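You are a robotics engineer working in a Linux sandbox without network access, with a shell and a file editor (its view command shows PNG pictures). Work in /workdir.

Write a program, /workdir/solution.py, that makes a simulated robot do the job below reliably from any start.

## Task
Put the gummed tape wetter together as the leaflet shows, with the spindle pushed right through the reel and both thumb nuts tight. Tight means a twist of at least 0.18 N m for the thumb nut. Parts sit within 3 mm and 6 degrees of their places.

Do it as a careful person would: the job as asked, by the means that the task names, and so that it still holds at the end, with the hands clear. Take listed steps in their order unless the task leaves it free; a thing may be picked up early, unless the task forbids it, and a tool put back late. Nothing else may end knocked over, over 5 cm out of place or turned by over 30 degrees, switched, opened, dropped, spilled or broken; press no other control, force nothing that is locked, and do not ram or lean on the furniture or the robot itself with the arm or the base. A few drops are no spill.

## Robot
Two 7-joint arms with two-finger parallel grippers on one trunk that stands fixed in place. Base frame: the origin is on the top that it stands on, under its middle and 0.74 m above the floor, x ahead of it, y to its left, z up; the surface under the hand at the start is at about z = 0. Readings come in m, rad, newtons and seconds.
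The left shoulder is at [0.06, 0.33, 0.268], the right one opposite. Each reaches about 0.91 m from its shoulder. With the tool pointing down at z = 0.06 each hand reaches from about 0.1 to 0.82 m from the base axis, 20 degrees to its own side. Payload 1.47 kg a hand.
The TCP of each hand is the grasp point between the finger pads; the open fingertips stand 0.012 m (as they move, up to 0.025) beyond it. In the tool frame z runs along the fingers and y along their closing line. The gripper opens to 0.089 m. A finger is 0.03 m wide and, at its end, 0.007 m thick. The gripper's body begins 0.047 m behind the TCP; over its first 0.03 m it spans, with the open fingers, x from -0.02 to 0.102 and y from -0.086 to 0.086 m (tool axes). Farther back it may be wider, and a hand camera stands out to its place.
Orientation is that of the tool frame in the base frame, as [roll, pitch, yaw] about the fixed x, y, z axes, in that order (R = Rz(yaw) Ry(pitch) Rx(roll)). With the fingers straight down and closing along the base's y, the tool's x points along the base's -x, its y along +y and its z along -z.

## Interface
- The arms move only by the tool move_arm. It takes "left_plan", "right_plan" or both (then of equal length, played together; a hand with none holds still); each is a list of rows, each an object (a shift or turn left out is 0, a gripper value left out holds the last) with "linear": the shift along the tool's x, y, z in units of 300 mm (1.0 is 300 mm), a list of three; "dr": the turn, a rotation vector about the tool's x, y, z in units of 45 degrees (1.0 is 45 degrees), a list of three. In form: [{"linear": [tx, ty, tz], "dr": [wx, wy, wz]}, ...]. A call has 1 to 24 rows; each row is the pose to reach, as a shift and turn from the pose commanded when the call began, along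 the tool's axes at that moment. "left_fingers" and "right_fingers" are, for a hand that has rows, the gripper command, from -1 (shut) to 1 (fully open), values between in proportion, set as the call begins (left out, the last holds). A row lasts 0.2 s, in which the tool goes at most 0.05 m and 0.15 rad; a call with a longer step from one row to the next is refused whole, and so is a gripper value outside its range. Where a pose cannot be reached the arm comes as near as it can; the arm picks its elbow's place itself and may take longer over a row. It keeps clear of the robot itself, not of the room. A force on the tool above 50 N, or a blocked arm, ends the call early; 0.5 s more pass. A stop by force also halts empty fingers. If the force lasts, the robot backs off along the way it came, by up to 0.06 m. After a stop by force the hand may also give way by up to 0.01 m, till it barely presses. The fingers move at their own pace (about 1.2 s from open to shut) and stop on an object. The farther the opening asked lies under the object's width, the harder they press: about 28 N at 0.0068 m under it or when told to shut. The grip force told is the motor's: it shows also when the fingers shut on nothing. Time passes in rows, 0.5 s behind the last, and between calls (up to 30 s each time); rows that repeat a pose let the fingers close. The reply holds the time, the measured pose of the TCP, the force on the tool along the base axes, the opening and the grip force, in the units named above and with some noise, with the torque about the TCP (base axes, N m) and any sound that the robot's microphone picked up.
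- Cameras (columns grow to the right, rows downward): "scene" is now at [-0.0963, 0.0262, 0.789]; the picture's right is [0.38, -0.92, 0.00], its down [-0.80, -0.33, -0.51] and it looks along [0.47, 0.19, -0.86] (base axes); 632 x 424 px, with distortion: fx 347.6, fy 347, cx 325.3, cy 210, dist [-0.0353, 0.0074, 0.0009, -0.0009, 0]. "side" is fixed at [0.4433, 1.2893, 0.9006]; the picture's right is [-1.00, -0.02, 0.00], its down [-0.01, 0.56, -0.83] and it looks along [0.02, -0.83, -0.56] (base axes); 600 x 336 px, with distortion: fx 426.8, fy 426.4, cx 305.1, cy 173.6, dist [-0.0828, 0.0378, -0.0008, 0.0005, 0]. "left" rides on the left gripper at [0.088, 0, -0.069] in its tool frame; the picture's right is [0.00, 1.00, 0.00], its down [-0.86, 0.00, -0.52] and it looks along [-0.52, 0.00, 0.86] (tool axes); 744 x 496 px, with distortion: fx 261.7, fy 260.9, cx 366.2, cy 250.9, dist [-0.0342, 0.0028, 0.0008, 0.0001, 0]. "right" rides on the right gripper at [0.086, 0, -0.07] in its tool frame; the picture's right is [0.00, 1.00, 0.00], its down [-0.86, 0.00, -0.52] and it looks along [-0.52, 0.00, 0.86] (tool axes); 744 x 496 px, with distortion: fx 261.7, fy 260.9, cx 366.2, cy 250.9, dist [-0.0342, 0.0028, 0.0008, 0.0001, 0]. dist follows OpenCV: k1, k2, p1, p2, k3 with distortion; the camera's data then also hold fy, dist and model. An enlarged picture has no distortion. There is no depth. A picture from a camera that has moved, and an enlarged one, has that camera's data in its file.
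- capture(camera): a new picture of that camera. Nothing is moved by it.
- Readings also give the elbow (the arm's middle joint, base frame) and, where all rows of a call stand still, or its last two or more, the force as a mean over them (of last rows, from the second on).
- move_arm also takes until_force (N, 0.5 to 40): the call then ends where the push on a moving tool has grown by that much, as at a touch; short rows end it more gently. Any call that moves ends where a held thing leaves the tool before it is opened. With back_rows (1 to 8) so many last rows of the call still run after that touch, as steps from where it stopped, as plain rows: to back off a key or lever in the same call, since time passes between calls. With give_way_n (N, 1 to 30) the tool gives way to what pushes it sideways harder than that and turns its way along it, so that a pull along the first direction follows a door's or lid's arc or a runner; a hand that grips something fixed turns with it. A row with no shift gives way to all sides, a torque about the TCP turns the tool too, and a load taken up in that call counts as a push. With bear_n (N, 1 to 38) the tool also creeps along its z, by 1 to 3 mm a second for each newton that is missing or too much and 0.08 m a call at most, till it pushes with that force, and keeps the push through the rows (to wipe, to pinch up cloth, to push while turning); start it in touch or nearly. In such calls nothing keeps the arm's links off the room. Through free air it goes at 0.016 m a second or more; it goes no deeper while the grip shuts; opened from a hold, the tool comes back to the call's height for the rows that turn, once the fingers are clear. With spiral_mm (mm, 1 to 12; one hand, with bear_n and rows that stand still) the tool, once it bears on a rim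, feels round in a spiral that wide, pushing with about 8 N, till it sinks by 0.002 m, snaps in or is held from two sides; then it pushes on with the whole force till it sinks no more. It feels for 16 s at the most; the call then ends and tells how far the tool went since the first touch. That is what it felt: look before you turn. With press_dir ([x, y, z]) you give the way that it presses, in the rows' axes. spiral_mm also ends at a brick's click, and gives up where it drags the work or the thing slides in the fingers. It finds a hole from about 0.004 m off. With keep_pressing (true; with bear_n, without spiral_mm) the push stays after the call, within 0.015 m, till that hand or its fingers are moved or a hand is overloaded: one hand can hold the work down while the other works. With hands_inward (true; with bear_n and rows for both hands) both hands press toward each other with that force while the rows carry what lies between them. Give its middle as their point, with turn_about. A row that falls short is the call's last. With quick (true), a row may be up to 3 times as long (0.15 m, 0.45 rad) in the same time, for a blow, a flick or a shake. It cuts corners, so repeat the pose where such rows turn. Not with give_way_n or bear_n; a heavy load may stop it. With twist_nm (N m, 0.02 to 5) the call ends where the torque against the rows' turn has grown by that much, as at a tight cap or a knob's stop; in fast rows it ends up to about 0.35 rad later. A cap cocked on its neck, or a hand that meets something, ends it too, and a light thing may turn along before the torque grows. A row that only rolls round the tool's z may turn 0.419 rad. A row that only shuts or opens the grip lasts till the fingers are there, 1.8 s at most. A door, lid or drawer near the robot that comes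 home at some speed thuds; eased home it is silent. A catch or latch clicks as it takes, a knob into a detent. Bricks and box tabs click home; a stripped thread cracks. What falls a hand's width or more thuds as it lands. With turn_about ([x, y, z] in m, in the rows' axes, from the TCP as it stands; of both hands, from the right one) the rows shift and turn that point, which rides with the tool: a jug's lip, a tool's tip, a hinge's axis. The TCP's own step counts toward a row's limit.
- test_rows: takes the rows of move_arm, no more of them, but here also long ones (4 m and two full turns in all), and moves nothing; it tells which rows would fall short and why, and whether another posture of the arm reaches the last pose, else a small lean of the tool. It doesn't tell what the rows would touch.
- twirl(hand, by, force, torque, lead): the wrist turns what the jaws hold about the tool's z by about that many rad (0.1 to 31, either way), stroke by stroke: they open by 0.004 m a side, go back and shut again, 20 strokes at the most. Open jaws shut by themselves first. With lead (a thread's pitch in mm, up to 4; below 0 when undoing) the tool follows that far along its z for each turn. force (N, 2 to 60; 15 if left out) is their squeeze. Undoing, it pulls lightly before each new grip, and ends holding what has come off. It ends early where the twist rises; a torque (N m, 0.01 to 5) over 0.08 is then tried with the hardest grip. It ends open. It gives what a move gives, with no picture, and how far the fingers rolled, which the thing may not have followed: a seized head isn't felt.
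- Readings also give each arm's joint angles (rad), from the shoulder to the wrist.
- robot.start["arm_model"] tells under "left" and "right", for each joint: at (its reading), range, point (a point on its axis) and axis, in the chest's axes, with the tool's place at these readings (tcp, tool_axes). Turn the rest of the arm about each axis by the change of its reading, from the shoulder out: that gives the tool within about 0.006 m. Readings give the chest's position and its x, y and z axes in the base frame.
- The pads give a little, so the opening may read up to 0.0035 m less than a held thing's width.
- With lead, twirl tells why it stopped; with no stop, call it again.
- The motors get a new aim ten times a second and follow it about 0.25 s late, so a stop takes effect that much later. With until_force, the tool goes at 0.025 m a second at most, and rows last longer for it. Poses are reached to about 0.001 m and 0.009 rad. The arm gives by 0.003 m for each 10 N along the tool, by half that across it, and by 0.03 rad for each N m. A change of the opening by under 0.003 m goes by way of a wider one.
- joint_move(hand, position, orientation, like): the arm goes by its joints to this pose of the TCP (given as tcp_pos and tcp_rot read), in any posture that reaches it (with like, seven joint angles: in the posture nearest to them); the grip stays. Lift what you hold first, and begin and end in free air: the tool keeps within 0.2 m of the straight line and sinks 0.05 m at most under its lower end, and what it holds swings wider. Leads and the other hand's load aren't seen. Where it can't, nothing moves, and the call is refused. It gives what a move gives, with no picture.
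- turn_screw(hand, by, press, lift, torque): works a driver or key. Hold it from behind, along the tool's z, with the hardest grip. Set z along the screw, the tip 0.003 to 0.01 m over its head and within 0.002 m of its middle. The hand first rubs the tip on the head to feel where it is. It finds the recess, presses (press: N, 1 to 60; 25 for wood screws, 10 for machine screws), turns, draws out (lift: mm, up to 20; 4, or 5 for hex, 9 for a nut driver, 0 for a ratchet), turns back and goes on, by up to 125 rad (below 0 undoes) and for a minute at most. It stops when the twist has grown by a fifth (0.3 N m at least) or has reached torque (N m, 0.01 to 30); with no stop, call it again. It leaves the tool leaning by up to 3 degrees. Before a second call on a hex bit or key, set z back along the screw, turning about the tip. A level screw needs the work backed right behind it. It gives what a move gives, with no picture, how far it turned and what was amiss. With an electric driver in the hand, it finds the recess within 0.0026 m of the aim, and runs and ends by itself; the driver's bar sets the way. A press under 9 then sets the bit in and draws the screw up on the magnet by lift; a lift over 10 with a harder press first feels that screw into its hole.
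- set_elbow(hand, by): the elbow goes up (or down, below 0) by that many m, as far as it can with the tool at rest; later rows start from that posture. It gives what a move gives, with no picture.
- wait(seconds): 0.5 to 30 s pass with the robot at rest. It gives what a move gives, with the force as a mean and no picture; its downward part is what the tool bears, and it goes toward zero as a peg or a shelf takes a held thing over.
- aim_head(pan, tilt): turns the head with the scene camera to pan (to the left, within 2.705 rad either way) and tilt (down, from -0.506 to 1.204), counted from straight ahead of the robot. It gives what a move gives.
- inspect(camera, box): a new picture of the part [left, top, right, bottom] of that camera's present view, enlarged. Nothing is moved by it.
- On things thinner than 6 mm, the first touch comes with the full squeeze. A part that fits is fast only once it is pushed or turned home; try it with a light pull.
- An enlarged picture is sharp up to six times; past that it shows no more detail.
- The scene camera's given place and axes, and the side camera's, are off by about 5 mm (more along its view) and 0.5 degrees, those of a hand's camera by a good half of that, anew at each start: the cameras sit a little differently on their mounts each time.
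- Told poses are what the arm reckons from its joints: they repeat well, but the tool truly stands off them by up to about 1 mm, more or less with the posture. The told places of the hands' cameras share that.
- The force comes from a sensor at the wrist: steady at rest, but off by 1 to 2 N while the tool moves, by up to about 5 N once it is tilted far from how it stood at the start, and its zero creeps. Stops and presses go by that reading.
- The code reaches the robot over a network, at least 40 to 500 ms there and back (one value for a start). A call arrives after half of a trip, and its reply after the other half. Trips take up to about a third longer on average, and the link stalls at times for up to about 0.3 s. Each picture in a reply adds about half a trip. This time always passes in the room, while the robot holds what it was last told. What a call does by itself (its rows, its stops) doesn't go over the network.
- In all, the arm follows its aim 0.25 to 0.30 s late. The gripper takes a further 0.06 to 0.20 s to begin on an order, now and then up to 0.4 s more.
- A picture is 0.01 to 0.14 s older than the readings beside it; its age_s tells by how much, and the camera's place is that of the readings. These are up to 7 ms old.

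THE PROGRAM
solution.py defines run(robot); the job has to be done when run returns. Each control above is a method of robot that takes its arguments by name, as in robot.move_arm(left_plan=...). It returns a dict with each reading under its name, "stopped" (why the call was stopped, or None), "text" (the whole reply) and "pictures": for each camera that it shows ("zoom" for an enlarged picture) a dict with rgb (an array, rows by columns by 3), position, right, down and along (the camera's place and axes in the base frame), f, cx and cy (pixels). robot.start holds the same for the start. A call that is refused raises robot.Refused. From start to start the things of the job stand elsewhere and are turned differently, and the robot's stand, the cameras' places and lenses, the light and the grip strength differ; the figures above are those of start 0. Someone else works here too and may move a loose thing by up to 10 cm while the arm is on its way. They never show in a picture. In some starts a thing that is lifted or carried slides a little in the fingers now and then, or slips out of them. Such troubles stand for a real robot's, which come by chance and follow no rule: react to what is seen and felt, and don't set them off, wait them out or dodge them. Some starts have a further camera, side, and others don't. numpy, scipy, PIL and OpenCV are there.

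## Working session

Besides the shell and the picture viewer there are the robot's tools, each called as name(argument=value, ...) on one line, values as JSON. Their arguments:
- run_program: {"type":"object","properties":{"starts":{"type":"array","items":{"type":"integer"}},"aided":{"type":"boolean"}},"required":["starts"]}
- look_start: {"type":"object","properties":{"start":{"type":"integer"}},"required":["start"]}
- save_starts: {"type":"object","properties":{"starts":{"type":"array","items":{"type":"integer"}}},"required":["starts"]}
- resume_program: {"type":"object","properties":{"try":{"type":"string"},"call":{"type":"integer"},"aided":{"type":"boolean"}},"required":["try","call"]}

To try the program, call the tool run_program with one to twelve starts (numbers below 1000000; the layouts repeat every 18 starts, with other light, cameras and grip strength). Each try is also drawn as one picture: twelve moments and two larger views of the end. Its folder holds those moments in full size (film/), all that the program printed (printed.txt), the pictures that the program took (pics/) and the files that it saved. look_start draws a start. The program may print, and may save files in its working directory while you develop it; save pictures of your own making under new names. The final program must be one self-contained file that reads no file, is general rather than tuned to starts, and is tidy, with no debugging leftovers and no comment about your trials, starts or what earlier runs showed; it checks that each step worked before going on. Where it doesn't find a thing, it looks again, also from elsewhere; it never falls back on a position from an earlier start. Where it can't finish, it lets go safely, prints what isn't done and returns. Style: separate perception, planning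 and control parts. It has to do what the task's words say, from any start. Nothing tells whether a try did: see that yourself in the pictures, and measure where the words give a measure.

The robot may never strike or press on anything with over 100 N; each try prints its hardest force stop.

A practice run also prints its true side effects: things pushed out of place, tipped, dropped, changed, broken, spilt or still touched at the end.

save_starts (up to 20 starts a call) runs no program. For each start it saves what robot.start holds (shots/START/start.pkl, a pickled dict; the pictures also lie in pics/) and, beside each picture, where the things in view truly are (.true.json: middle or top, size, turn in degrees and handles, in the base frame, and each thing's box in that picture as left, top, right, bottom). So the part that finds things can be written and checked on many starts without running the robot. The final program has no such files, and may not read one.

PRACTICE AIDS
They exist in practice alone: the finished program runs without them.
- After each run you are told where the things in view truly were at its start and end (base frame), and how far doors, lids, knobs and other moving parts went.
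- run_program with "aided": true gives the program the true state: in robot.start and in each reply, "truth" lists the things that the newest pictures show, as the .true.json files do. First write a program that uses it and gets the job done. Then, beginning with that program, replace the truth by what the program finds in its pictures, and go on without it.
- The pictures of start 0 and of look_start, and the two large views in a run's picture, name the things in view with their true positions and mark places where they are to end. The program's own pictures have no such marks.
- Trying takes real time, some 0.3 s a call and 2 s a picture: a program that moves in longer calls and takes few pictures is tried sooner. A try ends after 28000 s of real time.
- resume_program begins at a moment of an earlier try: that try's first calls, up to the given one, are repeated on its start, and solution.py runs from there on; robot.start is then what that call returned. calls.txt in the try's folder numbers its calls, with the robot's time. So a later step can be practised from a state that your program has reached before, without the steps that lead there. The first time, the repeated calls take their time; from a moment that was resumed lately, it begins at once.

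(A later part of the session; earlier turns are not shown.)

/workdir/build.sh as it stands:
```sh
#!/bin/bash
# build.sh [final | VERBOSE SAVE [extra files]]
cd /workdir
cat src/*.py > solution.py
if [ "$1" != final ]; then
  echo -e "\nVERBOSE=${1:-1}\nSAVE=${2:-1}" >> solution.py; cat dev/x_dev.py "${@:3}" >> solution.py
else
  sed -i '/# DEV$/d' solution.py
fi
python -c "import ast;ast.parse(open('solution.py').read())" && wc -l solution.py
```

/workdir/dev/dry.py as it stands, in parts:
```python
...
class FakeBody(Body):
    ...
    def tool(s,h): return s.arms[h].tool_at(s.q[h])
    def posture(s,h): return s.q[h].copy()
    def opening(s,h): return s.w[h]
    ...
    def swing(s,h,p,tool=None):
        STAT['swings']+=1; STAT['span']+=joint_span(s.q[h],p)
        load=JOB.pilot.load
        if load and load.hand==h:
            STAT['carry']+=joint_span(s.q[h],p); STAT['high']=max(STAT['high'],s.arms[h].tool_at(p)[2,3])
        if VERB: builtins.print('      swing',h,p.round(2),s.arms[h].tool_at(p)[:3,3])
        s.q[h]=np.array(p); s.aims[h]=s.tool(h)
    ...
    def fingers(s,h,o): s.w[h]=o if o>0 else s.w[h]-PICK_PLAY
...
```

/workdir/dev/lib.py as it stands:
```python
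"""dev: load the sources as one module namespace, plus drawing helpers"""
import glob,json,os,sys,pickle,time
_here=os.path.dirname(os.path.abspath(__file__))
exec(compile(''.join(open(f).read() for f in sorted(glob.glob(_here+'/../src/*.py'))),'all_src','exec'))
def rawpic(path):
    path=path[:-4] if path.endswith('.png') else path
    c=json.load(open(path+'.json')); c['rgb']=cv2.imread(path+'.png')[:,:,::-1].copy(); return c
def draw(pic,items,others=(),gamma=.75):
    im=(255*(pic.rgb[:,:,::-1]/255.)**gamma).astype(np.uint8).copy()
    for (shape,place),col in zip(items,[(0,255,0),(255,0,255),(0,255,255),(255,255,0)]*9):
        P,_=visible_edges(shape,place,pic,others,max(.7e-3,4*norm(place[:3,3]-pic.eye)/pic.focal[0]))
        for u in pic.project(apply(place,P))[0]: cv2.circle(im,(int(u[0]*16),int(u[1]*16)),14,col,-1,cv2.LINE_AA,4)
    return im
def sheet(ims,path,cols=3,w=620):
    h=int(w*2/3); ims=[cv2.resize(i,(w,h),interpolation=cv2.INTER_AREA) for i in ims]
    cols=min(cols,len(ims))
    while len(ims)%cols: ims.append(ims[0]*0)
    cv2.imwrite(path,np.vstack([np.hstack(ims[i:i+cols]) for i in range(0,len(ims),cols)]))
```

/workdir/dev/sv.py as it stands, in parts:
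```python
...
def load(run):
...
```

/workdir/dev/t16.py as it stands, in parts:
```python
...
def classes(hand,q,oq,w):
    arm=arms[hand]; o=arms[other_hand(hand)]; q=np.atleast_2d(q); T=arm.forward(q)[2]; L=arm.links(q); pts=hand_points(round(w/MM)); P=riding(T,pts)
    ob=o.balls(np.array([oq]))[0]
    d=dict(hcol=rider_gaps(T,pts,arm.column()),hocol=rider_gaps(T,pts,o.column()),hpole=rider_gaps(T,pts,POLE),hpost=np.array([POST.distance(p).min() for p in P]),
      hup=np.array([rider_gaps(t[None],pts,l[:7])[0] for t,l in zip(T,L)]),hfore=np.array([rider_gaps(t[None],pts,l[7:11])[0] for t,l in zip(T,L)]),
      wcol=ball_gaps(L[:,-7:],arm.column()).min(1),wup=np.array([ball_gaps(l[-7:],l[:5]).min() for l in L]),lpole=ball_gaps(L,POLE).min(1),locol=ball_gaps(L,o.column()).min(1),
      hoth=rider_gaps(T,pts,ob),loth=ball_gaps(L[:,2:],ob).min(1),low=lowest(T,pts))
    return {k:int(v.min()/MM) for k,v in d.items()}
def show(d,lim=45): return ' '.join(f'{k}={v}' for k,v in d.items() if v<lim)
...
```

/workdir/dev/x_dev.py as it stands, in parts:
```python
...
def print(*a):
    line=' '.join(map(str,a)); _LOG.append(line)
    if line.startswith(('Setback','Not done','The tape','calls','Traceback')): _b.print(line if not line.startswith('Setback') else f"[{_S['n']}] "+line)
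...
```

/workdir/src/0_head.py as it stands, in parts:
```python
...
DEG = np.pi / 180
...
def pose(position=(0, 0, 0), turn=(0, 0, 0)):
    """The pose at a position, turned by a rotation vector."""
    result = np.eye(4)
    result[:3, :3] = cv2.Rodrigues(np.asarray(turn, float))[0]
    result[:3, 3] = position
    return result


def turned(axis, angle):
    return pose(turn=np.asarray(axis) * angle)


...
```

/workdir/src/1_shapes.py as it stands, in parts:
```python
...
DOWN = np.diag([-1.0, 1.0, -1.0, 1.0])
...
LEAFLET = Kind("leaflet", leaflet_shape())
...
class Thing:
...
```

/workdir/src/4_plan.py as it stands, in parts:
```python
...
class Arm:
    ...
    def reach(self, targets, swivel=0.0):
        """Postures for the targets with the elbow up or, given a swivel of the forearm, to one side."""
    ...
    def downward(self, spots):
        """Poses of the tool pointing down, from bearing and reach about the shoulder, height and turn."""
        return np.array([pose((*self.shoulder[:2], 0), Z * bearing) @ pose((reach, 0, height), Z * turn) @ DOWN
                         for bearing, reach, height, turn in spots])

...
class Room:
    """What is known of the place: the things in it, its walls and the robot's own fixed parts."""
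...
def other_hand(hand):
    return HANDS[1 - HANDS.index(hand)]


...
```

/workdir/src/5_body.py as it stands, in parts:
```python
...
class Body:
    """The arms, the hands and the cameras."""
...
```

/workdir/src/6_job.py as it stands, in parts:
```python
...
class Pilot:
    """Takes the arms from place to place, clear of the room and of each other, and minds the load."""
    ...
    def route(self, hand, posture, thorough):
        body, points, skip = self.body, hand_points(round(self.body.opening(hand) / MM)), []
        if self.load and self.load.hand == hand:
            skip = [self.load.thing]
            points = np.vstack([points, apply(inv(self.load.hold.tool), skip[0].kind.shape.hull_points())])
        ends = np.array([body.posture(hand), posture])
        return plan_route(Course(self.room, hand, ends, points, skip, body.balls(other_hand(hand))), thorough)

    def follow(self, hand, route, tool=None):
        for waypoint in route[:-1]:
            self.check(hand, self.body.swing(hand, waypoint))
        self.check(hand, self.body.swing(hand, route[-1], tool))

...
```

```bash
cd /workdir/dev; python - <<'EOF'
from truth import *
for l in open('../runs/022_start60/jm.txt'):
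    d=eval(l); h=d['hand']; dq=abs(np.array(d['got'])-d[h])
    if dq.max()>2.4: print(h,dq.round(1),d['w'])
EOF
grep -n -B3 -A1 "cannot be set down" ../runs/022_start60/log.txt | cut -c1-160; grep "==" ../runs/022_start60/log.txt | tr '\n' ';'
```

```text
left [0.4 0.5 0.  0.5 0.  0.  3. ] 0.0887
right [0.7 0.3 0.2 0.2 0.2 0.1 4.2] 0.0887
left [0.2 1.4 0.  1.1 0.  0.3 2.9] 0.0887
right [0.8 0.4 0.  0.2 0.  0.6 3.7] 0.0887
right [0.8 0.6 0.3 0.6 0.  0.  3.4] 0.0296
left [1.2 1.6 0.6 0.3 0.5 0.9 3.4] 0.0328
left [0.  0.4 0.  0.3 0.  0.2 4.7] 0.0183
left [0.9 1.  0.7 0.6 0.7 0.2 3.3] 0.0183
left [1.1 1.  0.7 0.3 1.1 0.3 2.9] 0.0183
left [0.3 0.1 0.1 0.1 0.3 0.2 4.1] 0.0261
right [1.3 0.3 0.  0.8 0.1 0.3 3.5] 0.0249
left [0.1 0.3 0.  0.3 0.  0.  3. ] 0.0452
right [0.4 0.2 0.  0.1 0.2 0.3 2.8] 0.0397
right [0.5 0.2 0.1 0.2 0.  0.  3. ] 0.0261
right [0.2 0.2 0.1 0.2 0.  0.  2.5] 0.0345
right [0.2 0.  0.1 0.  0.  0.  2.7] 0.0261
67-  [86] t=199.2 move_arm left n=10 p=[0.1516, -0.0223, 0.0306] w=0.0328 F=[0.9, -0.1, 0.2] 
68-  [87] t=200.7 move_arm left n=1 p=[0.1522, -0.023, 0.0305] w=0.0183 F=[0.7, -0.1, 0.4] 
69-  [88] t=202.6 move_arm left n=6 p=[0.1811, -0.0306, 0.1173] w=0.0183 F=[0.4, -0.1, -0.6] 
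70:Setback: the spindle cannot be set down there.
71-Setback: the spindle cannot be fitted as it is held.
== reel right 9.6 ;== spindle left 39.5 relay;== spindle right 36.9 ;== trough left 33.6 relay;== trough right 19.6 ;== wetting roller right 20.6 ;== pressure roller right 17.1 ;== guide roller right 18.4 ;== guide roller right 18.7 ;== tear bar right 21.0 ;== thumb nut right 12.0 ;== thumb nut right 14.1 ;
```

```bash
cd /workdir; cat > dev/e_probe.py <<'EOF'

def run(robot):
    import builtins, pickle
    body=Body(robot); room=Room(body.arms); out=[]
    room.things=[Thing(LEAFLET,pose((0.662,-0.022,0),Z*-92*DEG))]; room.floor=0.12
    pilot=Pilot(body,room)
    def go(hand,q):
        r=pilot.route(hand,q,True)
        if not r: return False
        try: pilot.follow(hand,r); return True
        except Setback as e: builtins.print('go',e); return False
    def attempt(hand,q):
        try: s=body.swing(hand,q)
        except Setback: return False
        if s: builtins.print('stopped',s)
        return abs(body.posture(hand)-q).max()<0.12
    def probe(tag,hand,toolf,swivel=0.0):
        arm=body.arms[hand]; ts=np.linspace(0,1,33); qs,ok=arm.reach(np.array([toolf(t) for t in ts]),swivel)
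        n=np.argmin(np.r_[ok&(abs(qs-qs[0])[:,6]<2),False])
        if n<4 or not go(hand,qs[0]): return
        lo,hi=0,n
        while hi-lo>1:
            mid=(lo+hi)//2
            if attempt(hand,qs[mid]): lo=mid
            else:
                hi=mid
                if abs(body.posture(hand)-qs[lo]).max()>0.12: attempt(hand,qs[lo])
        out.append(dict(tag=tag,hand=hand,ok=qs[lo],bad=qs[hi] if hi<n else None,other=body.posture(other_hand(hand)),w=body.opening(hand)))
        attempt(hand,qs[0])
    R=body.arms['right']; L=body.arms['left']
    go('right',R.reach(R.downward([(-1.3,0.35,0.35,0)]))[0][0])
    body.fingers('left',0.03)
    for az,z,cam in product((0,60),(0.16,0.27,0.4),(0,90,180)):
        probe(('pole',az,z,cam),'left',lambda t:pose((-0.2*(z-0.1),0,z),Z*az*DEG)@pose((0.27-0.25*t,0,0),Z*cam*DEG)@DOWN)
    for z,cam,sw,tilt in [(z,c,s,t) for z in (0.15,0.25) for c in (0,90,180) for s,t in ((0,0),(0.7,0),(-0.7,0),(1.4,0),(0,20),(0,-20))]:
        probe(('own',z,cam,sw,tilt),'left',lambda t:pose((0.06,0.33,z),Z*60*DEG)@pose((0.36-0.3*t,0,0),Y*tilt*DEG)@turned(Z,cam*DEG)@DOWN,sw)
    for z,cam in product((0.15,0.27),(0,90,180)):
        probe(('ocol',z,cam),'left',lambda t:pose((0.06,-0.33,z),Z*55*DEG)@pose((0.3-0.25*t,0,0),Z*cam*DEG)@DOWN)
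    go('left',L.reach(L.downward([(0,0.35,0.35,0)]))[0][0])
    go('right',R.reach(R.downward([(0.6,0.4,0.3,0)]))[0][0]); c=body.tool('right')[:3,3]
    for z,cam,az in product((0.2,0.3,0.42),(0,180),(90,130)):
        probe(('oth',z,cam,az),'left',lambda t:pose((c[0],c[1],z),Z*az*DEG)@pose((0.33-0.28*t,0,0),Z*cam*DEG)@DOWN)
    pickle.dump(out,open('probe.pkl','wb')); builtins.print(len(out))
EOF
./build.sh 0 0 dev/e_probe.py
```

```text
2152 solution.py
```

resume_program(try="021_start53", call=2)

```text
start 53: the program ran to its end; ended at 546 s after 413 calls; force stops 0; side effects: none; picture: runs/023_start53/film.png
truly, at the start (base frame, m): tape wetter frame middle [0.265, 0.09, 0.048], turned 167.0 degrees; gummed tape reel middle [0.41, 0.336, 0.068], turned -71.0 degrees; reel spindle middle [0.495, 0.303, 0.016], turned 101.0 degrees; water trough middle [0.251, 0.279, 0.011], turned 107.0 degrees; wetting roller middle [0.489, -0.248, 0.02], turned 67.0 degrees; guide roller middle [0.389, -0.343, 0.031], turned -88.0 degrees; pressure roller middle [0.5, -0.126, 0.012], turned -170.0 degrees; guide roller middle [0.393, -0.458, 0.031], turned -88.0 degrees; tear bar middle [0.304, -0.093, 0.005], turned 169.0 degrees; thumb nut middle [0.177, -0.173, 0.008], turned 108.0 degrees; thumb nut middle [0.342, -0.2, 0.008], turned -68.0 degrees; roller rack middle [0.39, -0.364, 0.018], turned -88.0 degrees; leaflet middle [0.662, -0.022, 0.133], turned -92.0 degrees; reel holder middle [0.418, 0.311, 0.02], turned -71.0 degrees
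truly, at the end (base frame, m): tape wetter frame middle [0.265, 0.09, 0.048], turned 167.0 degrees; gummed tape reel middle [0.41, 0.336, 0.068], turned -71.0 degrees; reel spindle middle [0.495, 0.303, 0.016], turned 101.0 degrees; water trough middle [0.251, 0.279, 0.011], turned 107.0 degrees; wetting roller middle [0.489, -0.248, 0.02], turned 67.0 degrees; guide roller middle [0.389, -0.343, 0.031], turned -88.0 degrees; pressure roller middle [0.5, -0.126, 0.012], turned -170.0 degrees; guide roller middle [0.393, -0.458, 0.031], turned -88.0 degrees; tear bar middle [0.304, -0.093, 0.005], turned 169.0 degrees; thumb nut middle [0.177, -0.173, 0.008], turned 108.0 degrees; thumb nut middle [0.342, -0.2, 0.008], turned -68.0 degrees; leaflet middle [0.662, -0.022, 0.133], turned -92.0 degrees; roller rack middle [0.39, -0.364, 0.018], turned -88.0 degrees; reel holder middle [0.418, 0.311, 0.02], turned -71.0 degrees
54
```

```bash
cd /workdir/dev; python - <<'EOF'
from t16 import *
for p in pickle.load(open('../runs/023_start53/probe.pkl','rb')):
    h=p['hand']; a=classes(h,p['ok'],p['other'],p['w'])
    print(p['tag'],'END' if p['bad'] is None else '', show(a,50), '' if p['bad'] is None else '|| '+show(classes(h,p['bad'],p['other'],p['w']),45))
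EOF
```

```text
('pole', 0, 0.16, 0)  hpole=-7 hpost=23 || hpole=-12 hpost=23
('pole', 0, 0.16, 90)  hpole=1 hpost=23 lpole=40 || hpole=-3 hpost=23 lpole=32
('pole', 0, 0.16, 180)  hpole=-3 hpost=23 lpole=17 || hpole=-11 hpost=23 lpole=9
('pole', 0, 0.27, 0)  hpole=-9 || hpole=-15
('pole', 0, 0.27, 90)  hpole=0 lpole=39 || hpole=-6 lpole=31
('pole', 0, 0.27, 180)  hpole=-3 lpole=16 || hpole=-11 lpole=9
('pole', 0, 0.4, 0)  hpole=-6 || hpole=-13
('pole', 0, 0.4, 90)  hpole=0 lpole=38 || hpole=-7 lpole=31
('pole', 0, 0.4, 180)  hpole=-2 lpole=16 || hpole=-7 lpole=8
('pole', 60, 0.27, 0)  hpole=-12 || hpole=-14
('pole', 60, 0.27, 90)  hpole=0 lpole=34 || hpole=-6 lpole=26
('pole', 60, 0.27, 180)  hpole=0 lpole=19 || hpole=-6 lpole=12
('pole', 60, 0.4, 0)  hpole=-6 || hpole=-5
('pole', 60, 0.4, 90)  hpole=-8 lpole=25 || hpole=-11 lpole=19
('pole', 60, 0.4, 180)  hpole=25 lpole=46 || hpole=18 lpole=39
('own', 0.15, 0, 0.7, 0)  hcol=23 hup=-12 wcol=45 wup=24 || hcol=13 hup=-19 wcol=40 wup=20
('own', 0.15, 0, -0.7, 0)  hcol=13 hup=10 wcol=40 wup=40 || hcol=4 hup=1 wcol=35 wup=35
('own', 0.15, 90, 0, 0) END hcol=41 hup=47 wcol=36 wup=35 lpole=9 
('own', 0.15, 90, 0.7, 0)  hcol=23 hup=-14 wcol=24 wup=0 || hcol=13 hup=-26 wcol=22 wup=-10
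('own', 0.15, 90, -0.7, 0)  hcol=13 hup=19 wcol=22 wup=21 || hcol=4 hup=10 wcol=21 wup=18
('own', 0.15, 90, 0, 20)  hcol=12 hup=22 || hcol=3 hup=14 wup=41
('own', 0.15, 90, 0, -20) END wcol=37 wup=36 
('own', 0.15, 180, 0, 0) END hcol=48 hup=43 wcol=36 wup=35 lpole=10 
('own', 0.15, 180, 0.7, 0)  hcol=39 hup=-3 wcol=27 wup=10 || hcol=30 hup=-13 wcol=24 wup=0
('own', 0.15, 180, -0.7, 0)  hcol=20 hup=14 wcol=22 wup=21 || hcol=11 hup=5 wcol=21 wup=18
('own', 0.15, 180, 0, 20)  hcol=14 hup=11 wcol=38 wup=32 lpole=39 || hcol=5 hup=3 wcol=29 wup=22 lpole=26
('own', 0.15, 180, 0, -20) END wcol=37 wup=36 
('own', 0.25, 0, 0.7, 0)  hcol=39 hup=-8 || hcol=31 hup=-13
('own', 0.25, 0, -0.7, 0) END hcol=22 hup=20 
('own', 0.25, 90, 0, 0)  hcol=15 hup=10 lpole=-2 || hcol=5 hup=1 lpole=-7
('own', 0.25, 90, 0.7, 0)   || 
('own', 0.25, 90, -0.7, 0) END  
('own', 0.25, 90, 0, 20)  hcol=11 hup=9 || hcol=3 hup=1 lpole=42
('own', 0.25, 90, 0, -20)  lpole=0 || lpole=-6
('own', 0.25, 180, 0, 0)  hcol=39 hup=37 lpole=-2 || hcol=31 hup=30 lpole=-7
('own', 0.25, 180, 0.7, 0)  hup=35 || hup=27
('own', 0.25, 180, -0.7, 0) END  
('own', 0.25, 180, 0, 20)  hcol=11 hup=12 lpole=34 || hcol=2 hup=3 lpole=25
('own', 0.25, 180, 0, -20)  lpole=0 || lpole=-6
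('ocol', 0.15, 0)  hocol=14 hoth=-13 loth=13 || hocol=6 hoth=-18 loth=6
('ocol', 0.15, 90)  hoth=15 loth=20 || hoth=7 loth=13
('ocol', 0.15, 180)  hoth=22 loth=13 || hoth=14 loth=6
('ocol', 0.27, 0)  hoth=15 || hoth=8
('ocol', 0.27, 90)   || 
('ocol', 0.27, 180)   || 
('oth', 0.2, 0, 90)  hoth=-37 loth=-26 || hoth=-43 loth=-34
('oth', 0.2, 0, 130)  hoth=3 loth=43 || hoth=-4 loth=34
('oth', 0.2, 180, 90)  hoth=-12 loth=-17 || hoth=-20 loth=-26
('oth', 0.3, 0, 90)  hoth=-34 loth=40 || hoth=-43 loth=31
('oth', 0.3, 0, 130)  hoth=1 || hoth=-7
('oth', 0.3, 180, 90)  hoth=-22 loth=0 || hoth=-31 loth=-8
('oth', 0.42, 0, 90)  hoth=-2 || hoth=-11
('oth', 0.42, 0, 130)  hoth=6 loth=38 || hoth=-2 loth=31
('oth', 0.42, 180, 90)  hoth=17 loth=40 || hoth=8 loth=32
```

```bash
cd /workdir; cat > dev/e_exp.py <<'EOF'

def run(robot):
    import builtins
    P=builtins.print
    body=Body(robot); h='left'; q0=body.posture(h); P(q0, body.tool(h)[:3,3], body.opening(h))
    q1=np.array([0.72,-0.69,0.,2.68,-0.38,1.24,2.18])
    def t(q,tag):
        a=body.posture(h)
        try: body.swing(h,q); P('ok ',tag,body.posture(h).round(2),body.tool(h)[:3,3].round(3)); return True
        except Setback: P('REF',tag); return False
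    if t(q1,'direct'): t(q0,'back')
    for s in (0.9,0.75,0.5):
        if t(q0+(q1-q0)*s,s): 
            t(q1,'rest'); t(q0,'back')or (t((q0+q1)/2,'half') and t(q0,'back')); break
    for w in (2.18,1.0,0):
        q=q0.copy(); q[6]=w
        if t(q,('wrist',w)): t(q0,'back'); break
EOF
./build.sh 0 0 dev/e_exp.py; sed -n 86,92p runs/022_start60/calls.txt
```

```text
2126 solution.py
86 199.2 s move_arm
87 200.7 s move_arm
88 202.6 s move_arm
89 205.9 s joint_move
90 208.2 s joint_move
91 208.4 s capture
92 208.6 s capture
```

resume_program(try="022_start60", call=89)

```text
start 60: the program ran to its end; ended at 214 s after 8 calls; force stops 0; side effects: wetter spindle is still touched; picture: runs/024_start60/film.png
truly, at the start (base frame, m): tape wetter frame middle [0.346, -0.218, 0.048], turned -37.0 degrees; gummed tape reel middle [0.147, 0.146, 0.068], turned -22.0 degrees; reel spindle middle [0.124, -0.015, 0.013], turned -105.0 degrees; water trough middle [0.157, -0.211, 0.011], turned -2.0 degrees; wetting roller middle [0.244, -0.43, 0.024], turned -77.0 degrees; guide roller middle [0.579, -0.395, 0.031], turned -45.0 degrees; pressure roller middle [0.735, -0.457, 0.012], turned 55.0 degrees; guide roller middle [0.66, -0.476, 0.031], turned -45.0 degrees; tear bar middle [0.204, -0.428, 0.005], turned 41.0 degrees; thumb nut middle [0.351, -0.486, 0.008], turned 153.0 degrees; thumb nut middle [0.48, -0.432, 0.008], turned -122.0 degrees; leaflet middle [0.521, -0.082, 0.133], turned -38.0 degrees; roller rack middle [0.594, -0.41, 0.018], turned -45.0 degrees; reel holder middle [0.171, 0.137, 0.02], turned -22.0 degrees
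truly, at the end (base frame, m): tape wetter frame middle [0.346, -0.218, 0.048], turned -37.0 degrees; gummed tape reel middle [0.258, -0.151, 0.072], turned -37.0 degrees; reel spindle middle [0.118, 0.081, 0.202], turned -105.0 degrees; water trough middle [0.157, -0.211, 0.011], turned -2.0 degrees; wetting roller middle [0.244, -0.43, 0.024], turned -77.0 degrees; guide roller middle [0.579, -0.395, 0.031], turned -45.0 degrees; pressure roller middle [0.735, -0.457, 0.012], turned 55.0 degrees; guide roller middle [0.66, -0.476, 0.031], turned -45.0 degrees; tear bar middle [0.204, -0.428, 0.005], turned 41.0 degrees; thumb nut middle [0.351, -0.486, 0.008], turned 153.0 degrees; thumb nut middle [0.48, -0.432, 0.008], turned -122.0 degrees; reel holder middle [0.171, 0.137, 0.02], turned -22.0 degrees; leaflet middle [0.521, -0.082, 0.133], turned -38.0 degrees
[ 0.883 -0.471  0.126  2.492  0.305  1.414 -2.508] [0.146 0.074 0.22 ] 0.0183
REF direct
REF 0.9
REF 0.75
REF 0.5
REF ('wrist', 2.18)
REF ('wrist', 1.0)
ok  ('wrist', 0) [ 0.9  -0.47  0.12  2.49  0.3   1.41  0.01] [0.146 0.073 0.22 ]
ok  back [ 0.91 -0.47  0.11  2.49  0.3   1.41 -2.5 ] [0.146 0.073 0.22 ]
```

```bash
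cd /workdir; ls; wc -l src/*.py dev/*.py; cat build.sh; ls runs | tail -30
```

```text
build.sh
dev
pics
runs
shots
solution.py
src
start0
tmp
   179 src/0_head.py
   223 src/1_shapes.py
   225 src/2_fit.py
   191 src/3_find.py
   574 src/4_plan.py
   121 src/5_body.py
   509 src/6_job.py
    13 dev/benches.py
    85 dev/dry.py
    17 dev/e_exp.py
    43 dev/e_probe.py
    27 dev/e_refuse.py
    20 dev/e_spindle.py
    18 dev/lib.py
    37 dev/meas1.py
   128 dev/meas2.py
     9 dev/meas3.py
    47 dev/meas4.py
    47 dev/meas5.py
    16 dev/mont.py
    22 dev/replay.py
    19 dev/sv.py
    12 dev/t1.py
     5 dev/t10.py
    10 dev/t11.py
    17 dev/t12.py
    16 dev/t13.py
    16 dev/t14.py
    10 dev/t15.py
    20 dev/t16.py
    12 dev/t2.py
    13 dev/t3.py
    18 dev/t4.py
    26 dev/t5.py
    17 dev/t6.py
    13 dev/t7.py
    31 dev/t8.py
    19 dev/t9.py
    24 dev/truth.py
     9 dev/util.py
    43 dev/x_base.py
    84 dev/x_dev.py
     3 dev/x_head.py
    12 dev/x_survey.py
    21 dev/x_tw.py
  3021 total
#!/bin/bash
# build.sh [final | VERBOSE SAVE [extra files]]
cd /workdir
cat src/*.py > solution.py
if [ "$1" != final ]; then
  echo -e "\nVERBOSE=${1:-1}\nSAVE=${2:-1}" >> solution.py; cat dev/x_dev.py "${@:3}" >> solution.py
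else
  sed -i '/# DEV$/d' solution.py
fi
python -c "import ast;ast.parse(open('solution.py').read())" && wc -l solution.py
014_start35
015_start31
016_start36
016_start37
016_start38
016_start39
016_start40
016_start41
016_start42
016_start43
016_start44
017_start39
018_start36
019_start37
020_start44
021_start45
021_start46
021_start47
021_start48
021_start49
021_start50
021_start51
021_start52
021_start53
021_start55
021_start57
021_start60
022_start60
023_start53
024_start60
```

```bash
cd /workdir; cat src/0_head.py src/1_shapes.py
```

```text
"""Puts the gummed tape wetter together as its leaflet shows.

The file has five parts: geometry, the shapes of things, perception, planning and control.
Poses are 4 x 4 matrices in the base frame, lengths are in metres, except that shapes are
drawn in millimetres.
"""
from contextlib import suppress
from dataclasses import dataclass
from functools import cached_property, lru_cache, partial
from itertools import islice, product

import cv2
import numpy as np
from numpy.linalg import inv, norm
from scipy.spatial import cKDTree
from scipy.spatial.distance import cdist
from scipy.spatial.transform import Rotation

MM = 0.001
DEG = np.pi / 180
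HANDS = ("left", "right")
X, Y, Z = np.eye(3)


class Setback(Exception):
    """Something did not work out; it may be tried again in another way."""


class Surprise(Setback):
    """The room is not as it was thought to be; it has to be looked at again, round a pose first."""

    def __init__(self, message, place):
        super().__init__(message)
        self.place = place


# =============================================================================================
# Geometry
# =============================================================================================

def pose(position=(0, 0, 0), turn=(0, 0, 0)):
    """The pose at a position, turned by a rotation vector."""
    result = np.eye(4)
    result[:3, :3] = cv2.Rodrigues(np.asarray(turn, float))[0]
    result[:3, 3] = position
    return result


def turned(axis, angle):
    return pose(turn=np.asarray(axis) * angle)


def shifted(place, by):
    """A pose moved along the base axes."""
    return pose(by) @ place


def apply(place, points):
    return np.asarray(points) @ place[:3, :3].T + place[:3, 3]


def rotvec(place):
    return Rotation.from_matrix(place[:3, :3]).as_rotvec()


def yaw_of(place):
    return np.arctan2(-place[0, 1], place[1, 1])


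def unit(vectors):
    return vectors / (norm(vectors, axis=-1, keepdims=True) + 1e-12)


def angle_between(a, b):
    return np.arccos(np.clip(unit(a) @ unit(b), -1, 1))


def apart(a, b):
    return norm(a[:3, 3] - b[:3, 3])


def grid(*axes):
    """All combinations of the given values, one to a row."""
    return np.stack(np.meshgrid(*axes, indexing="ij"), -1).reshape(-1, len(axes)).astype(float)


def by_chunks(function, rows, size=1500):
    """Applies a function to many rows, a few at a time, to keep the arrays on the way small."""
    return np.concatenate([function(chunk) for chunk in np.array_split(rows, len(rows) // size + 1)])


class Shape:
    """A rigid body: convex solids that hide and obstruct, and the edges that pictures show of it."""

    def __init__(self):
        self.normals, self.offsets, self.firsts = np.zeros((0, 3)), np.zeros(0), []
        self.corners = []
        self.edges = np.zeros((0, 2, 3))
        self.cones = []

    def solid(self, normals, offsets, corners):
        self.firsts.append(len(self.offsets))
        self.normals = np.vstack([self.normals, normals])
        self.offsets = np.r_[self.offsets, np.asarray(offsets) * MM]
        self.corners.append(np.asarray(corners) * MM)
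        return self

    def line(self, points, closed=False):
        points = np.asarray(points, float) * MM
        edges = np.stack([points, np.roll(points, -1, 0)], 1)
        self.edges = np.vstack([self.edges, edges if closed else edges[:-1]])
        return self

    def ring(self, centre, radius, axis, sides=24):
        angles = np.arange(sides) * 2 * np.pi / sides
        across = np.cross(axis, X)
        return self.line(centre + radius * (np.outer(np.cos(angles), X) + np.outer(np.sin(angles), across)), True)

    def box(self, xs, ys, zs, edges=True):
        low, high = np.sort([xs, ys, zs], 1).T
        if edges:
            plan = [(xs[0], ys[0]), (xs[1], ys[0]), (xs[1], ys[1]), (xs[0], ys[1])]
            for z in zs:
                self.line([(x, y, z) for x, y in plan], True)
            for x, y in plan:
                self.line([(x, y, z) for z in zs])
        return self.solid(np.vstack([np.eye(3), -np.eye(3)]), np.r_[high, -low], grid(xs, ys, zs))

    def revolve(self, profile, centre=(0, 0, 0), axis=Y, sides=24):
        """A turned body from (station along the axis, radius) pairs."""
        centre = np.asarray(centre, float)
        angles = np.arange(sides) * 2 * np.pi / sides
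        radial = np.outer(np.cos(angles), X) + np.outer(np.sin(angles), np.cross(axis, X))
        for station, radius in profile:
            self.ring(centre + station * axis, radius, axis, sides)
        for (s0, r0), (s1, r1) in zip(profile, profile[1:]):
            if s1 > s0:
                ends = centre + s0 * axis, centre + s1 * axis
                rims = ends[0] + r0 * radial, ends[1] + r1 * radial
                normals = unit(radial - axis * (r1 - r0) / (s1 - s0))
                offsets = np.r_[(normals * rims[0]).sum(1), -ends[0] @ axis, ends[1] @ axis]
                self.solid(np.vstack([normals, -axis, axis]), offsets, np.vstack(rims))
                self.cones.append((ends[0] * MM, r0 * MM, ends[1] * MM, r1 * MM))
        return self

    def outline(self, eye, step):
        """Points on the edges and on the limbs of turned surfaces, with their directions."""
        edges = [self.edges]
        for start, r0, end, r1 in self.cones:
            axis = unit(end - start)
            along = (eye - start) @ axis
            outward = eye - start - along * axis
            cosine = (r0 + (r1 - r0) * along / norm(end - start)) / (norm(outward) + 1e-9)
            if abs(cosine) < 1:
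                for sine in np.sqrt(1 - cosine ** 2) * np.array([-1, 1]):
                    radial = cosine * unit(outward) + sine * np.cross(axis, unit(outward))
                    edges.append([[start + r0 * radial, end + r1 * radial]])
        edges = np.vstack(edges)
        spans = edges[:, 1] - edges[:, 0]
        ends = np.cumsum(norm(spans, axis=1))
        stations = np.arange(step / 2, ends[-1], step)
        index = np.searchsorted(ends, stations)
        directions = unit(spans[index])
        return edges[index, 1] - directions * (ends[index] - stations)[:, None], directions

    def hides(self, points, eye, grow=0.0):
        """Which points lie behind or inside a solid, seen from the eye."""
        closing = (eye - points) @ self.normals.T + 1e-12
        crossing = (self.offsets + grow - points @ self.normals.T) / closing
        enter = np.maximum.reduceat(np.where(closing < 0, crossing, 0), self.firsts, 1)
        leave = np.minimum.reduceat(np.where(closing > 0, crossing, 1), self.firsts, 1)
        return (np.maximum(enter, 0) < np.minimum(leave, 1)).any(1)

    def distance(self, points):
        """A lower bound of each point's distance from the body, negative inside it."""
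        return np.maximum.reduceat(points @ self.normals.T - self.offsets, self.firsts, 1).min(1)

    def hull_points(self):
        return np.vstack(self.corners)


# =============================================================================================
# The shapes of things (millimetres)
# =============================================================================================
# The frame's origin lies under its middle, with x from the reel toward the tear bar. The parts
# have their origins in their middles, and whatever is round has its axis along y.

REEL_X, BORE_Z, CHEEK_Y = -110.2, 75.0, 14.0
SLOTS = ((-12.0, 55.6), (40.0, 37.7), (92.0, 55.6))
FLOOR_Z, WALL_Z = 12.0, 85.6
BED_X, BED_Z, STUD_Y, STUD_Z = 147.0, 49.5, 31.0, 65.0
SHOULDER_Y, AXLE_R = 4.0, 3.8


def frame_shape():
    shape = Shape().box((-174.6, 174.6), (-49.6, 49.6), (0.5, FLOOR_Z))
    shape.box((BED_X - 9.8, BED_X + 9.8), (-18, 18), (FLOOR_Z, 47.4))
    profile = [(-32, FLOOR_Z), (-32, WALL_Z - 3.5), (-28.5, WALL_Z)]
    for x, z in SLOTS:
        profile += [(x - 8.1, WALL_Z), (x - 4.55, WALL_Z - 3.5), (x - 4.55, z),
                    (x + 4.55, z), (x + 4.55, WALL_Z - 3.5), (x + 8.1, WALL_Z)]
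    profile += [(104.3, WALL_Z), (107.8, WALL_Z - 3.5), (107.8, FLOOR_Z)]
    cheek = [(-26, FLOOR_Z), (-26, 92), (-24.8, 94.8), (-22, 96), (22, 96), (24.8, 94.8), (26, 92), (26, FLOOR_Z)]
    for side in (-1, 1):
        for y in (10 * side, CHEEK_Y * side):
            shape.line([(REEL_X + x, y, z) for x, z in cheek], True)
            shape.ring((REEL_X, y, BORE_Z), 9.8, Y)
        shape.box((REEL_X - 26, REEL_X + 26), (10 * side, CHEEK_Y * side), (0, 96), False)
        shape.box((REEL_X + 31.2 * side, REEL_X + 42.8 * side), (-9.7, 9.7), (FLOOR_Z, 19.4))
        wall = 23.4 * side, 28.2 * side
        for y in wall:
            shape.line([(x, y, z) for x, z in profile], True)
        start = -32
        for x, z in SLOTS:
            shape.box((start, x - 4.55), wall, (0, WALL_Z), False).box((x - 6, x + 6), wall, (0, z), False)
            start = x + 4.55
        shape.box((start, 107.8), wall, (0, WALL_Z), False)
        shape.box((BED_X - 11.7, BED_X + 11.7), (18.2 * side, 43.8 * side), (FLOOR_Z, BED_Z))
        shape.revolve([(BED_Z, 3), (STUD_Z - 1, 3), (STUD_Z, 2)], (BED_X, STUD_Y * side, 0), Z, 12)
    return shape


def roller_shape(radius):
    half = [(16.3, radius), (17, radius - 0.7), (17, 6), (20.5, 6), (22.4, AXLE_R), (34, AXLE_R)]
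    return Shape().revolve([(-y, r) for y, r in half[::-1]] + half)


def reel_shape():
    return Shape().revolve([(-8, 60), (8, 60)], sides=64).ring((0, -8, 0), 11.2, Y).ring((0, 8, 0), 11.2, Y)


def spindle_shape():
    return Shape().revolve([(-46, 10.3), (-44, 12.3), (2.8, 12.3), (SHOULDER_Y, 9.3), (35.6, 9.3), (46, 5)])


def trough_shape():
    shape = Shape().box((-27, 27), (-21.5, 21.5), (-11, -9), False)
    for x, y, z in ((27.9, 22.5, 10.3), (25.4, 20, 10.3), (27.9, 22.5, -10)):
        shape.line([(sx * (x - a), sy * (y - 3 + a), z) for sx, sy, cuts in
                    ((1, 1, (0, 3)), (-1, 1, (3, 0)), (-1, -1, (0, 3)), (1, -1, (3, 0))) for a in cuts], True)
    for side in (-1, 1):
        shape.box((25.4 * side, 27.9 * side), (-20, 20), (-10, 10.3), False)
        shape.box((-25.4, 25.4), (20 * side, 22.5 * side), (-10, 10.3), False)
    return shape


def bar_shape():
    shape = Shape().box((-12, 12), (-45, 45), (-4.5, 4.5))
    for y, z in product((-STUD_Y, STUD_Y), (-4.5, 4.5)):
        shape.ring((0, y, z), 3.8, Z)
    return shape


def nut_shape():
    shape = Shape().revolve([(-7.5, 7), (-2.6, 7), (-2.6, 12.6), (7.5, 12.6)], axis=Z)
    shape.edges, shape.cones = shape.edges[:0], []
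    for z, radius in ((7.5, 12.85), (7.5, 3.35), (-2.6, 12.85), (-7.5, 3.35)):
        shape.ring((0, 0, z), radius, Z)
    return shape


def leaflet_shape():
    foot, top = (-95, 1), (50, 265)
    corners = [(x, *foot) for x in (-210, 210)] + [(x, *top) for x in (210, -210)]
    front = unit(np.array([0, foot[1] - top[1], top[0] - foot[0]]))
    shape = Shape().line(corners, True)
    return shape.solid([X, -X, Y, Z, -Z, front], [210, 210, 96.5, 265, 0, front @ corners[0]], corners)


def holder_shape():
    return Shape().box((-95, 95), (-55, 55), (0.5, 8)).box((-60, 10), (10, 18), (8, 40)).box((-60, 10), (-18, -10), (8, 40))


def rack_shape():
    shape = Shape().box((-112, 112), (-35, 35), (0.5, 6))
    return shape.box((-110, 110), (23.5, 30), (6, 36)).box((-110, 110), (-30, -23.5), (6, 36))


def finger_reach(opening):
    """How far the fingertips stand beyond the TCP; the linkage pushes them out as they shut."""
    return 0.012 + 0.055 * (np.sqrt(1 - ((opening / 2 - 0.009) / 0.055) ** 2) - 0.764)


@lru_cache(None)
def hand_shape(opening_mm):
    """The gripper in the tool frame, without its camera."""
    tip = finger_reach(opening_mm * MM) / MM
    shape = Shape().box((-26, 33), (-53, 53), (-80, -46)).box((-38, 38), (-53, 53), (-185, -80))
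    shape.box((-58, -30), (-16, 16), (-121, -81))
    for side in (-1, 1):
        def across(near, far):
            return side * (opening_mm / 2 + near), side * (opening_mm / 2 + far)
        shape.box((-15.5, 15.5), across(0, 7.5), (tip - 11, tip))
        shape.box((-16, 16), across(0, 14), (tip - 41, tip - 11))
        shape.box((-15, 15), across(3, 22), (tip - 53, tip - 41))
        shape.box((-15, 15), across(3, 37), (tip - 63, tip - 53))
        shape.box((-14, 14), across(3, 53 - opening_mm / 9), (tip - 90, tip - 63))
    return shape


CAMERA_BODY = Shape().box((75, 112), (-17, 17), (-100, -62)).box((38, 80), (-7, 7), (-128, -92))
POST = Shape().revolve([(0, 52), (40, 52)], axis=Z).box((-100, 73), (-32, 32), (40, 112))
POLE = np.linspace((0, 0, 0.1, 0.022), (-0.17, 0, 0.75, 0.022), 24)    # as balls: x, y, z, radius
DOWN = np.diag([-1.0, 1.0, -1.0, 1.0])


@dataclass(frozen=True)
class Grip:
    """A way to take a part from above (millimetres and degrees)."""
    width: float                 # between the fingers
    depths: tuple                # how far the fingertips may go past the part's origin, the best first
    turn: float = 90             # of the closing line from the part's y
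    along: float = 0             # where along the part's y

    def tool(self, pitch, depth, height):
        """The tool's pose in the part's frame. A leaning finger grips by its lower corner, clear of the bench."""
        aside = pitch / 4.5 if abs(pitch) > 12 and not self.along else 0
        depth = min(depth, (height / MM - 2 - (15.5 - abs(aside)) * np.sin(abs(pitch) * DEG)) / np.cos(pitch * DEG))
        return pose(Y * self.along * MM, Z * self.turn * DEG) @ DOWN @ turned(Y, pitch * DEG) \
            @ pose((aside * MM, 0, depth * MM - finger_reach(self.width * MM)))


@dataclass(frozen=True, eq=False)
class Kind:
    """A kind of thing and, for a part, the ways to hold it."""
    name: str
    shape: Shape
    rest: float = 0.0            # height of its origin as it lies on the bench
    grips: tuple = ()            # the first is for fitting it, the others for getting it out of a tight spot
    flips: tuple = (0, 180)      # turns about the upright that leave it the same
    rolls: tuple = (0,)          # turns about its axis that are worth trying

    def alike(self):
        """The turns that leave the part the same."""
        return np.array([turned(Z, flip * DEG) @ turned(Y, roll * DEG) for flip in self.flips for roll in self.rolls])


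def roller_kind(name, radius, depths):
    grips = (Grip(2 * radius, depths), Grip(68, (4,), 0), Grip(2 * AXLE_R, (4,), 90, 39), Grip(2 * AXLE_R, (4,), 90, -39))
    return Kind(name, roller_shape(radius), radius * MM, grips, rolls=LEANS)


LEANS = (0, -6, 6, -12, 12, -20, 20, -30, 30)
FRAME = Kind("frame", frame_shape())
LEAFLET = Kind("leaflet", leaflet_shape())
HOLDER = Kind("reel holder", holder_shape())
RACK = Kind("roller rack", rack_shape())
BUNDLE = Kind("bundle", Shape().box((-119, 119), (-36, 36), (0.5, 32)))
REEL = Kind("reel", reel_shape(), 0.060, (Grip(16, (-33, -38), 0),), rolls=LEANS)
SPINDLE = Kind("spindle", spindle_shape(), 0.0125, (Grip(24.6, (8, 4), 90, -25), Grip(18.6, (5,), 90, 21)), (0,), LEANS)
TROUGH = Kind("trough", trough_shape(), 0.011, (Grip(55.5, (2, -2)), Grip(45, (2, -2), 0)))
WETTING = roller_kind("wetting roller", 20, (5, 4))
PRESSURE = roller_kind("pressure roller", 12, (7, 4))
GUIDE = roller_kind("guide roller", 9, (6, 4))
BAR = Kind("tear bar", bar_shape(), 0.0045, (Grip(24, (2.5, -0.5)), Grip(24, (2.5,), 90, 33), Grip(24, (2.5,), 90, -33)))
NUT = Kind("thumb nut", nut_shape(), 0.0075, (Grip(25.5, (4, 2), 0),), tuple(range(0, 360, 30)))


@dataclass(frozen=True, eq=False)
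class Step:
    """A step of the leaflet: a part, where it sits in the frame, and how it gets there."""
    kind: Kind
    at: tuple
    travel: float                # how far it goes in after the first touch is possible
    way_out: tuple = (0, 0, 1)
    push: float = 6.0            # N, at which it counts as stopped

    def seat(self, frame):
        return frame @ pose(np.array(self.at) * MM)


STEPS = (
    Step(REEL, (REEL_X, 0, FLOOR_Z + 60), 84),
    Step(SPINDLE, (REEL_X, -CHEEK_Y - SHOULDER_Y, BORE_Z), 42, (0, -1, 0), 12),
    Step(TROUGH, (SLOTS[1][0], 0, FLOOR_Z + 11), 74),
    Step(WETTING, (SLOTS[1][0], 0, SLOTS[1][1] + AXLE_R), 50),
    Step(PRESSURE, (SLOTS[1][0], 0, SLOTS[1][1] + AXLE_R + 32), 18),
    Step(GUIDE, (SLOTS[0][0], 0, SLOTS[0][1] + AXLE_R), 32),
    Step(GUIDE, (SLOTS[2][0], 0, SLOTS[2][1] + AXLE_R), 32),
    Step(BAR, (BED_X, 0, BED_Z + 4.5), 15.5),
    Step(NUT, (BED_X, -STUD_Y, BED_Z + 16.5), 6.5),
    Step(NUT, (BED_X, STUD_Y, BED_Z + 16.5), 6.5),
)


LEAFLET_TOP, REEL_TOP = 0.27, 0.13    # m: the tallest thing on the bench, and the next
STOCK = {FRAME: 1, LEAFLET: 1, HOLDER: 1, RACK: 1, BUNDLE: 1, REEL: 1,
         TROUGH: 1, SPINDLE: 1, BAR: 1, WETTING: 1, PRESSURE: 1, GUIDE: 2, NUT: 2}


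@dataclass(eq=False)
class Thing:
    kind: Kind
    place: np.ndarray
    step: Step = None            # the step that has put it into the frame

    @property
    def body(self):
        return self.kind.shape, self.place

    def corners(self):
        return apply(self.place, self.kind.shape.hull_points())
```

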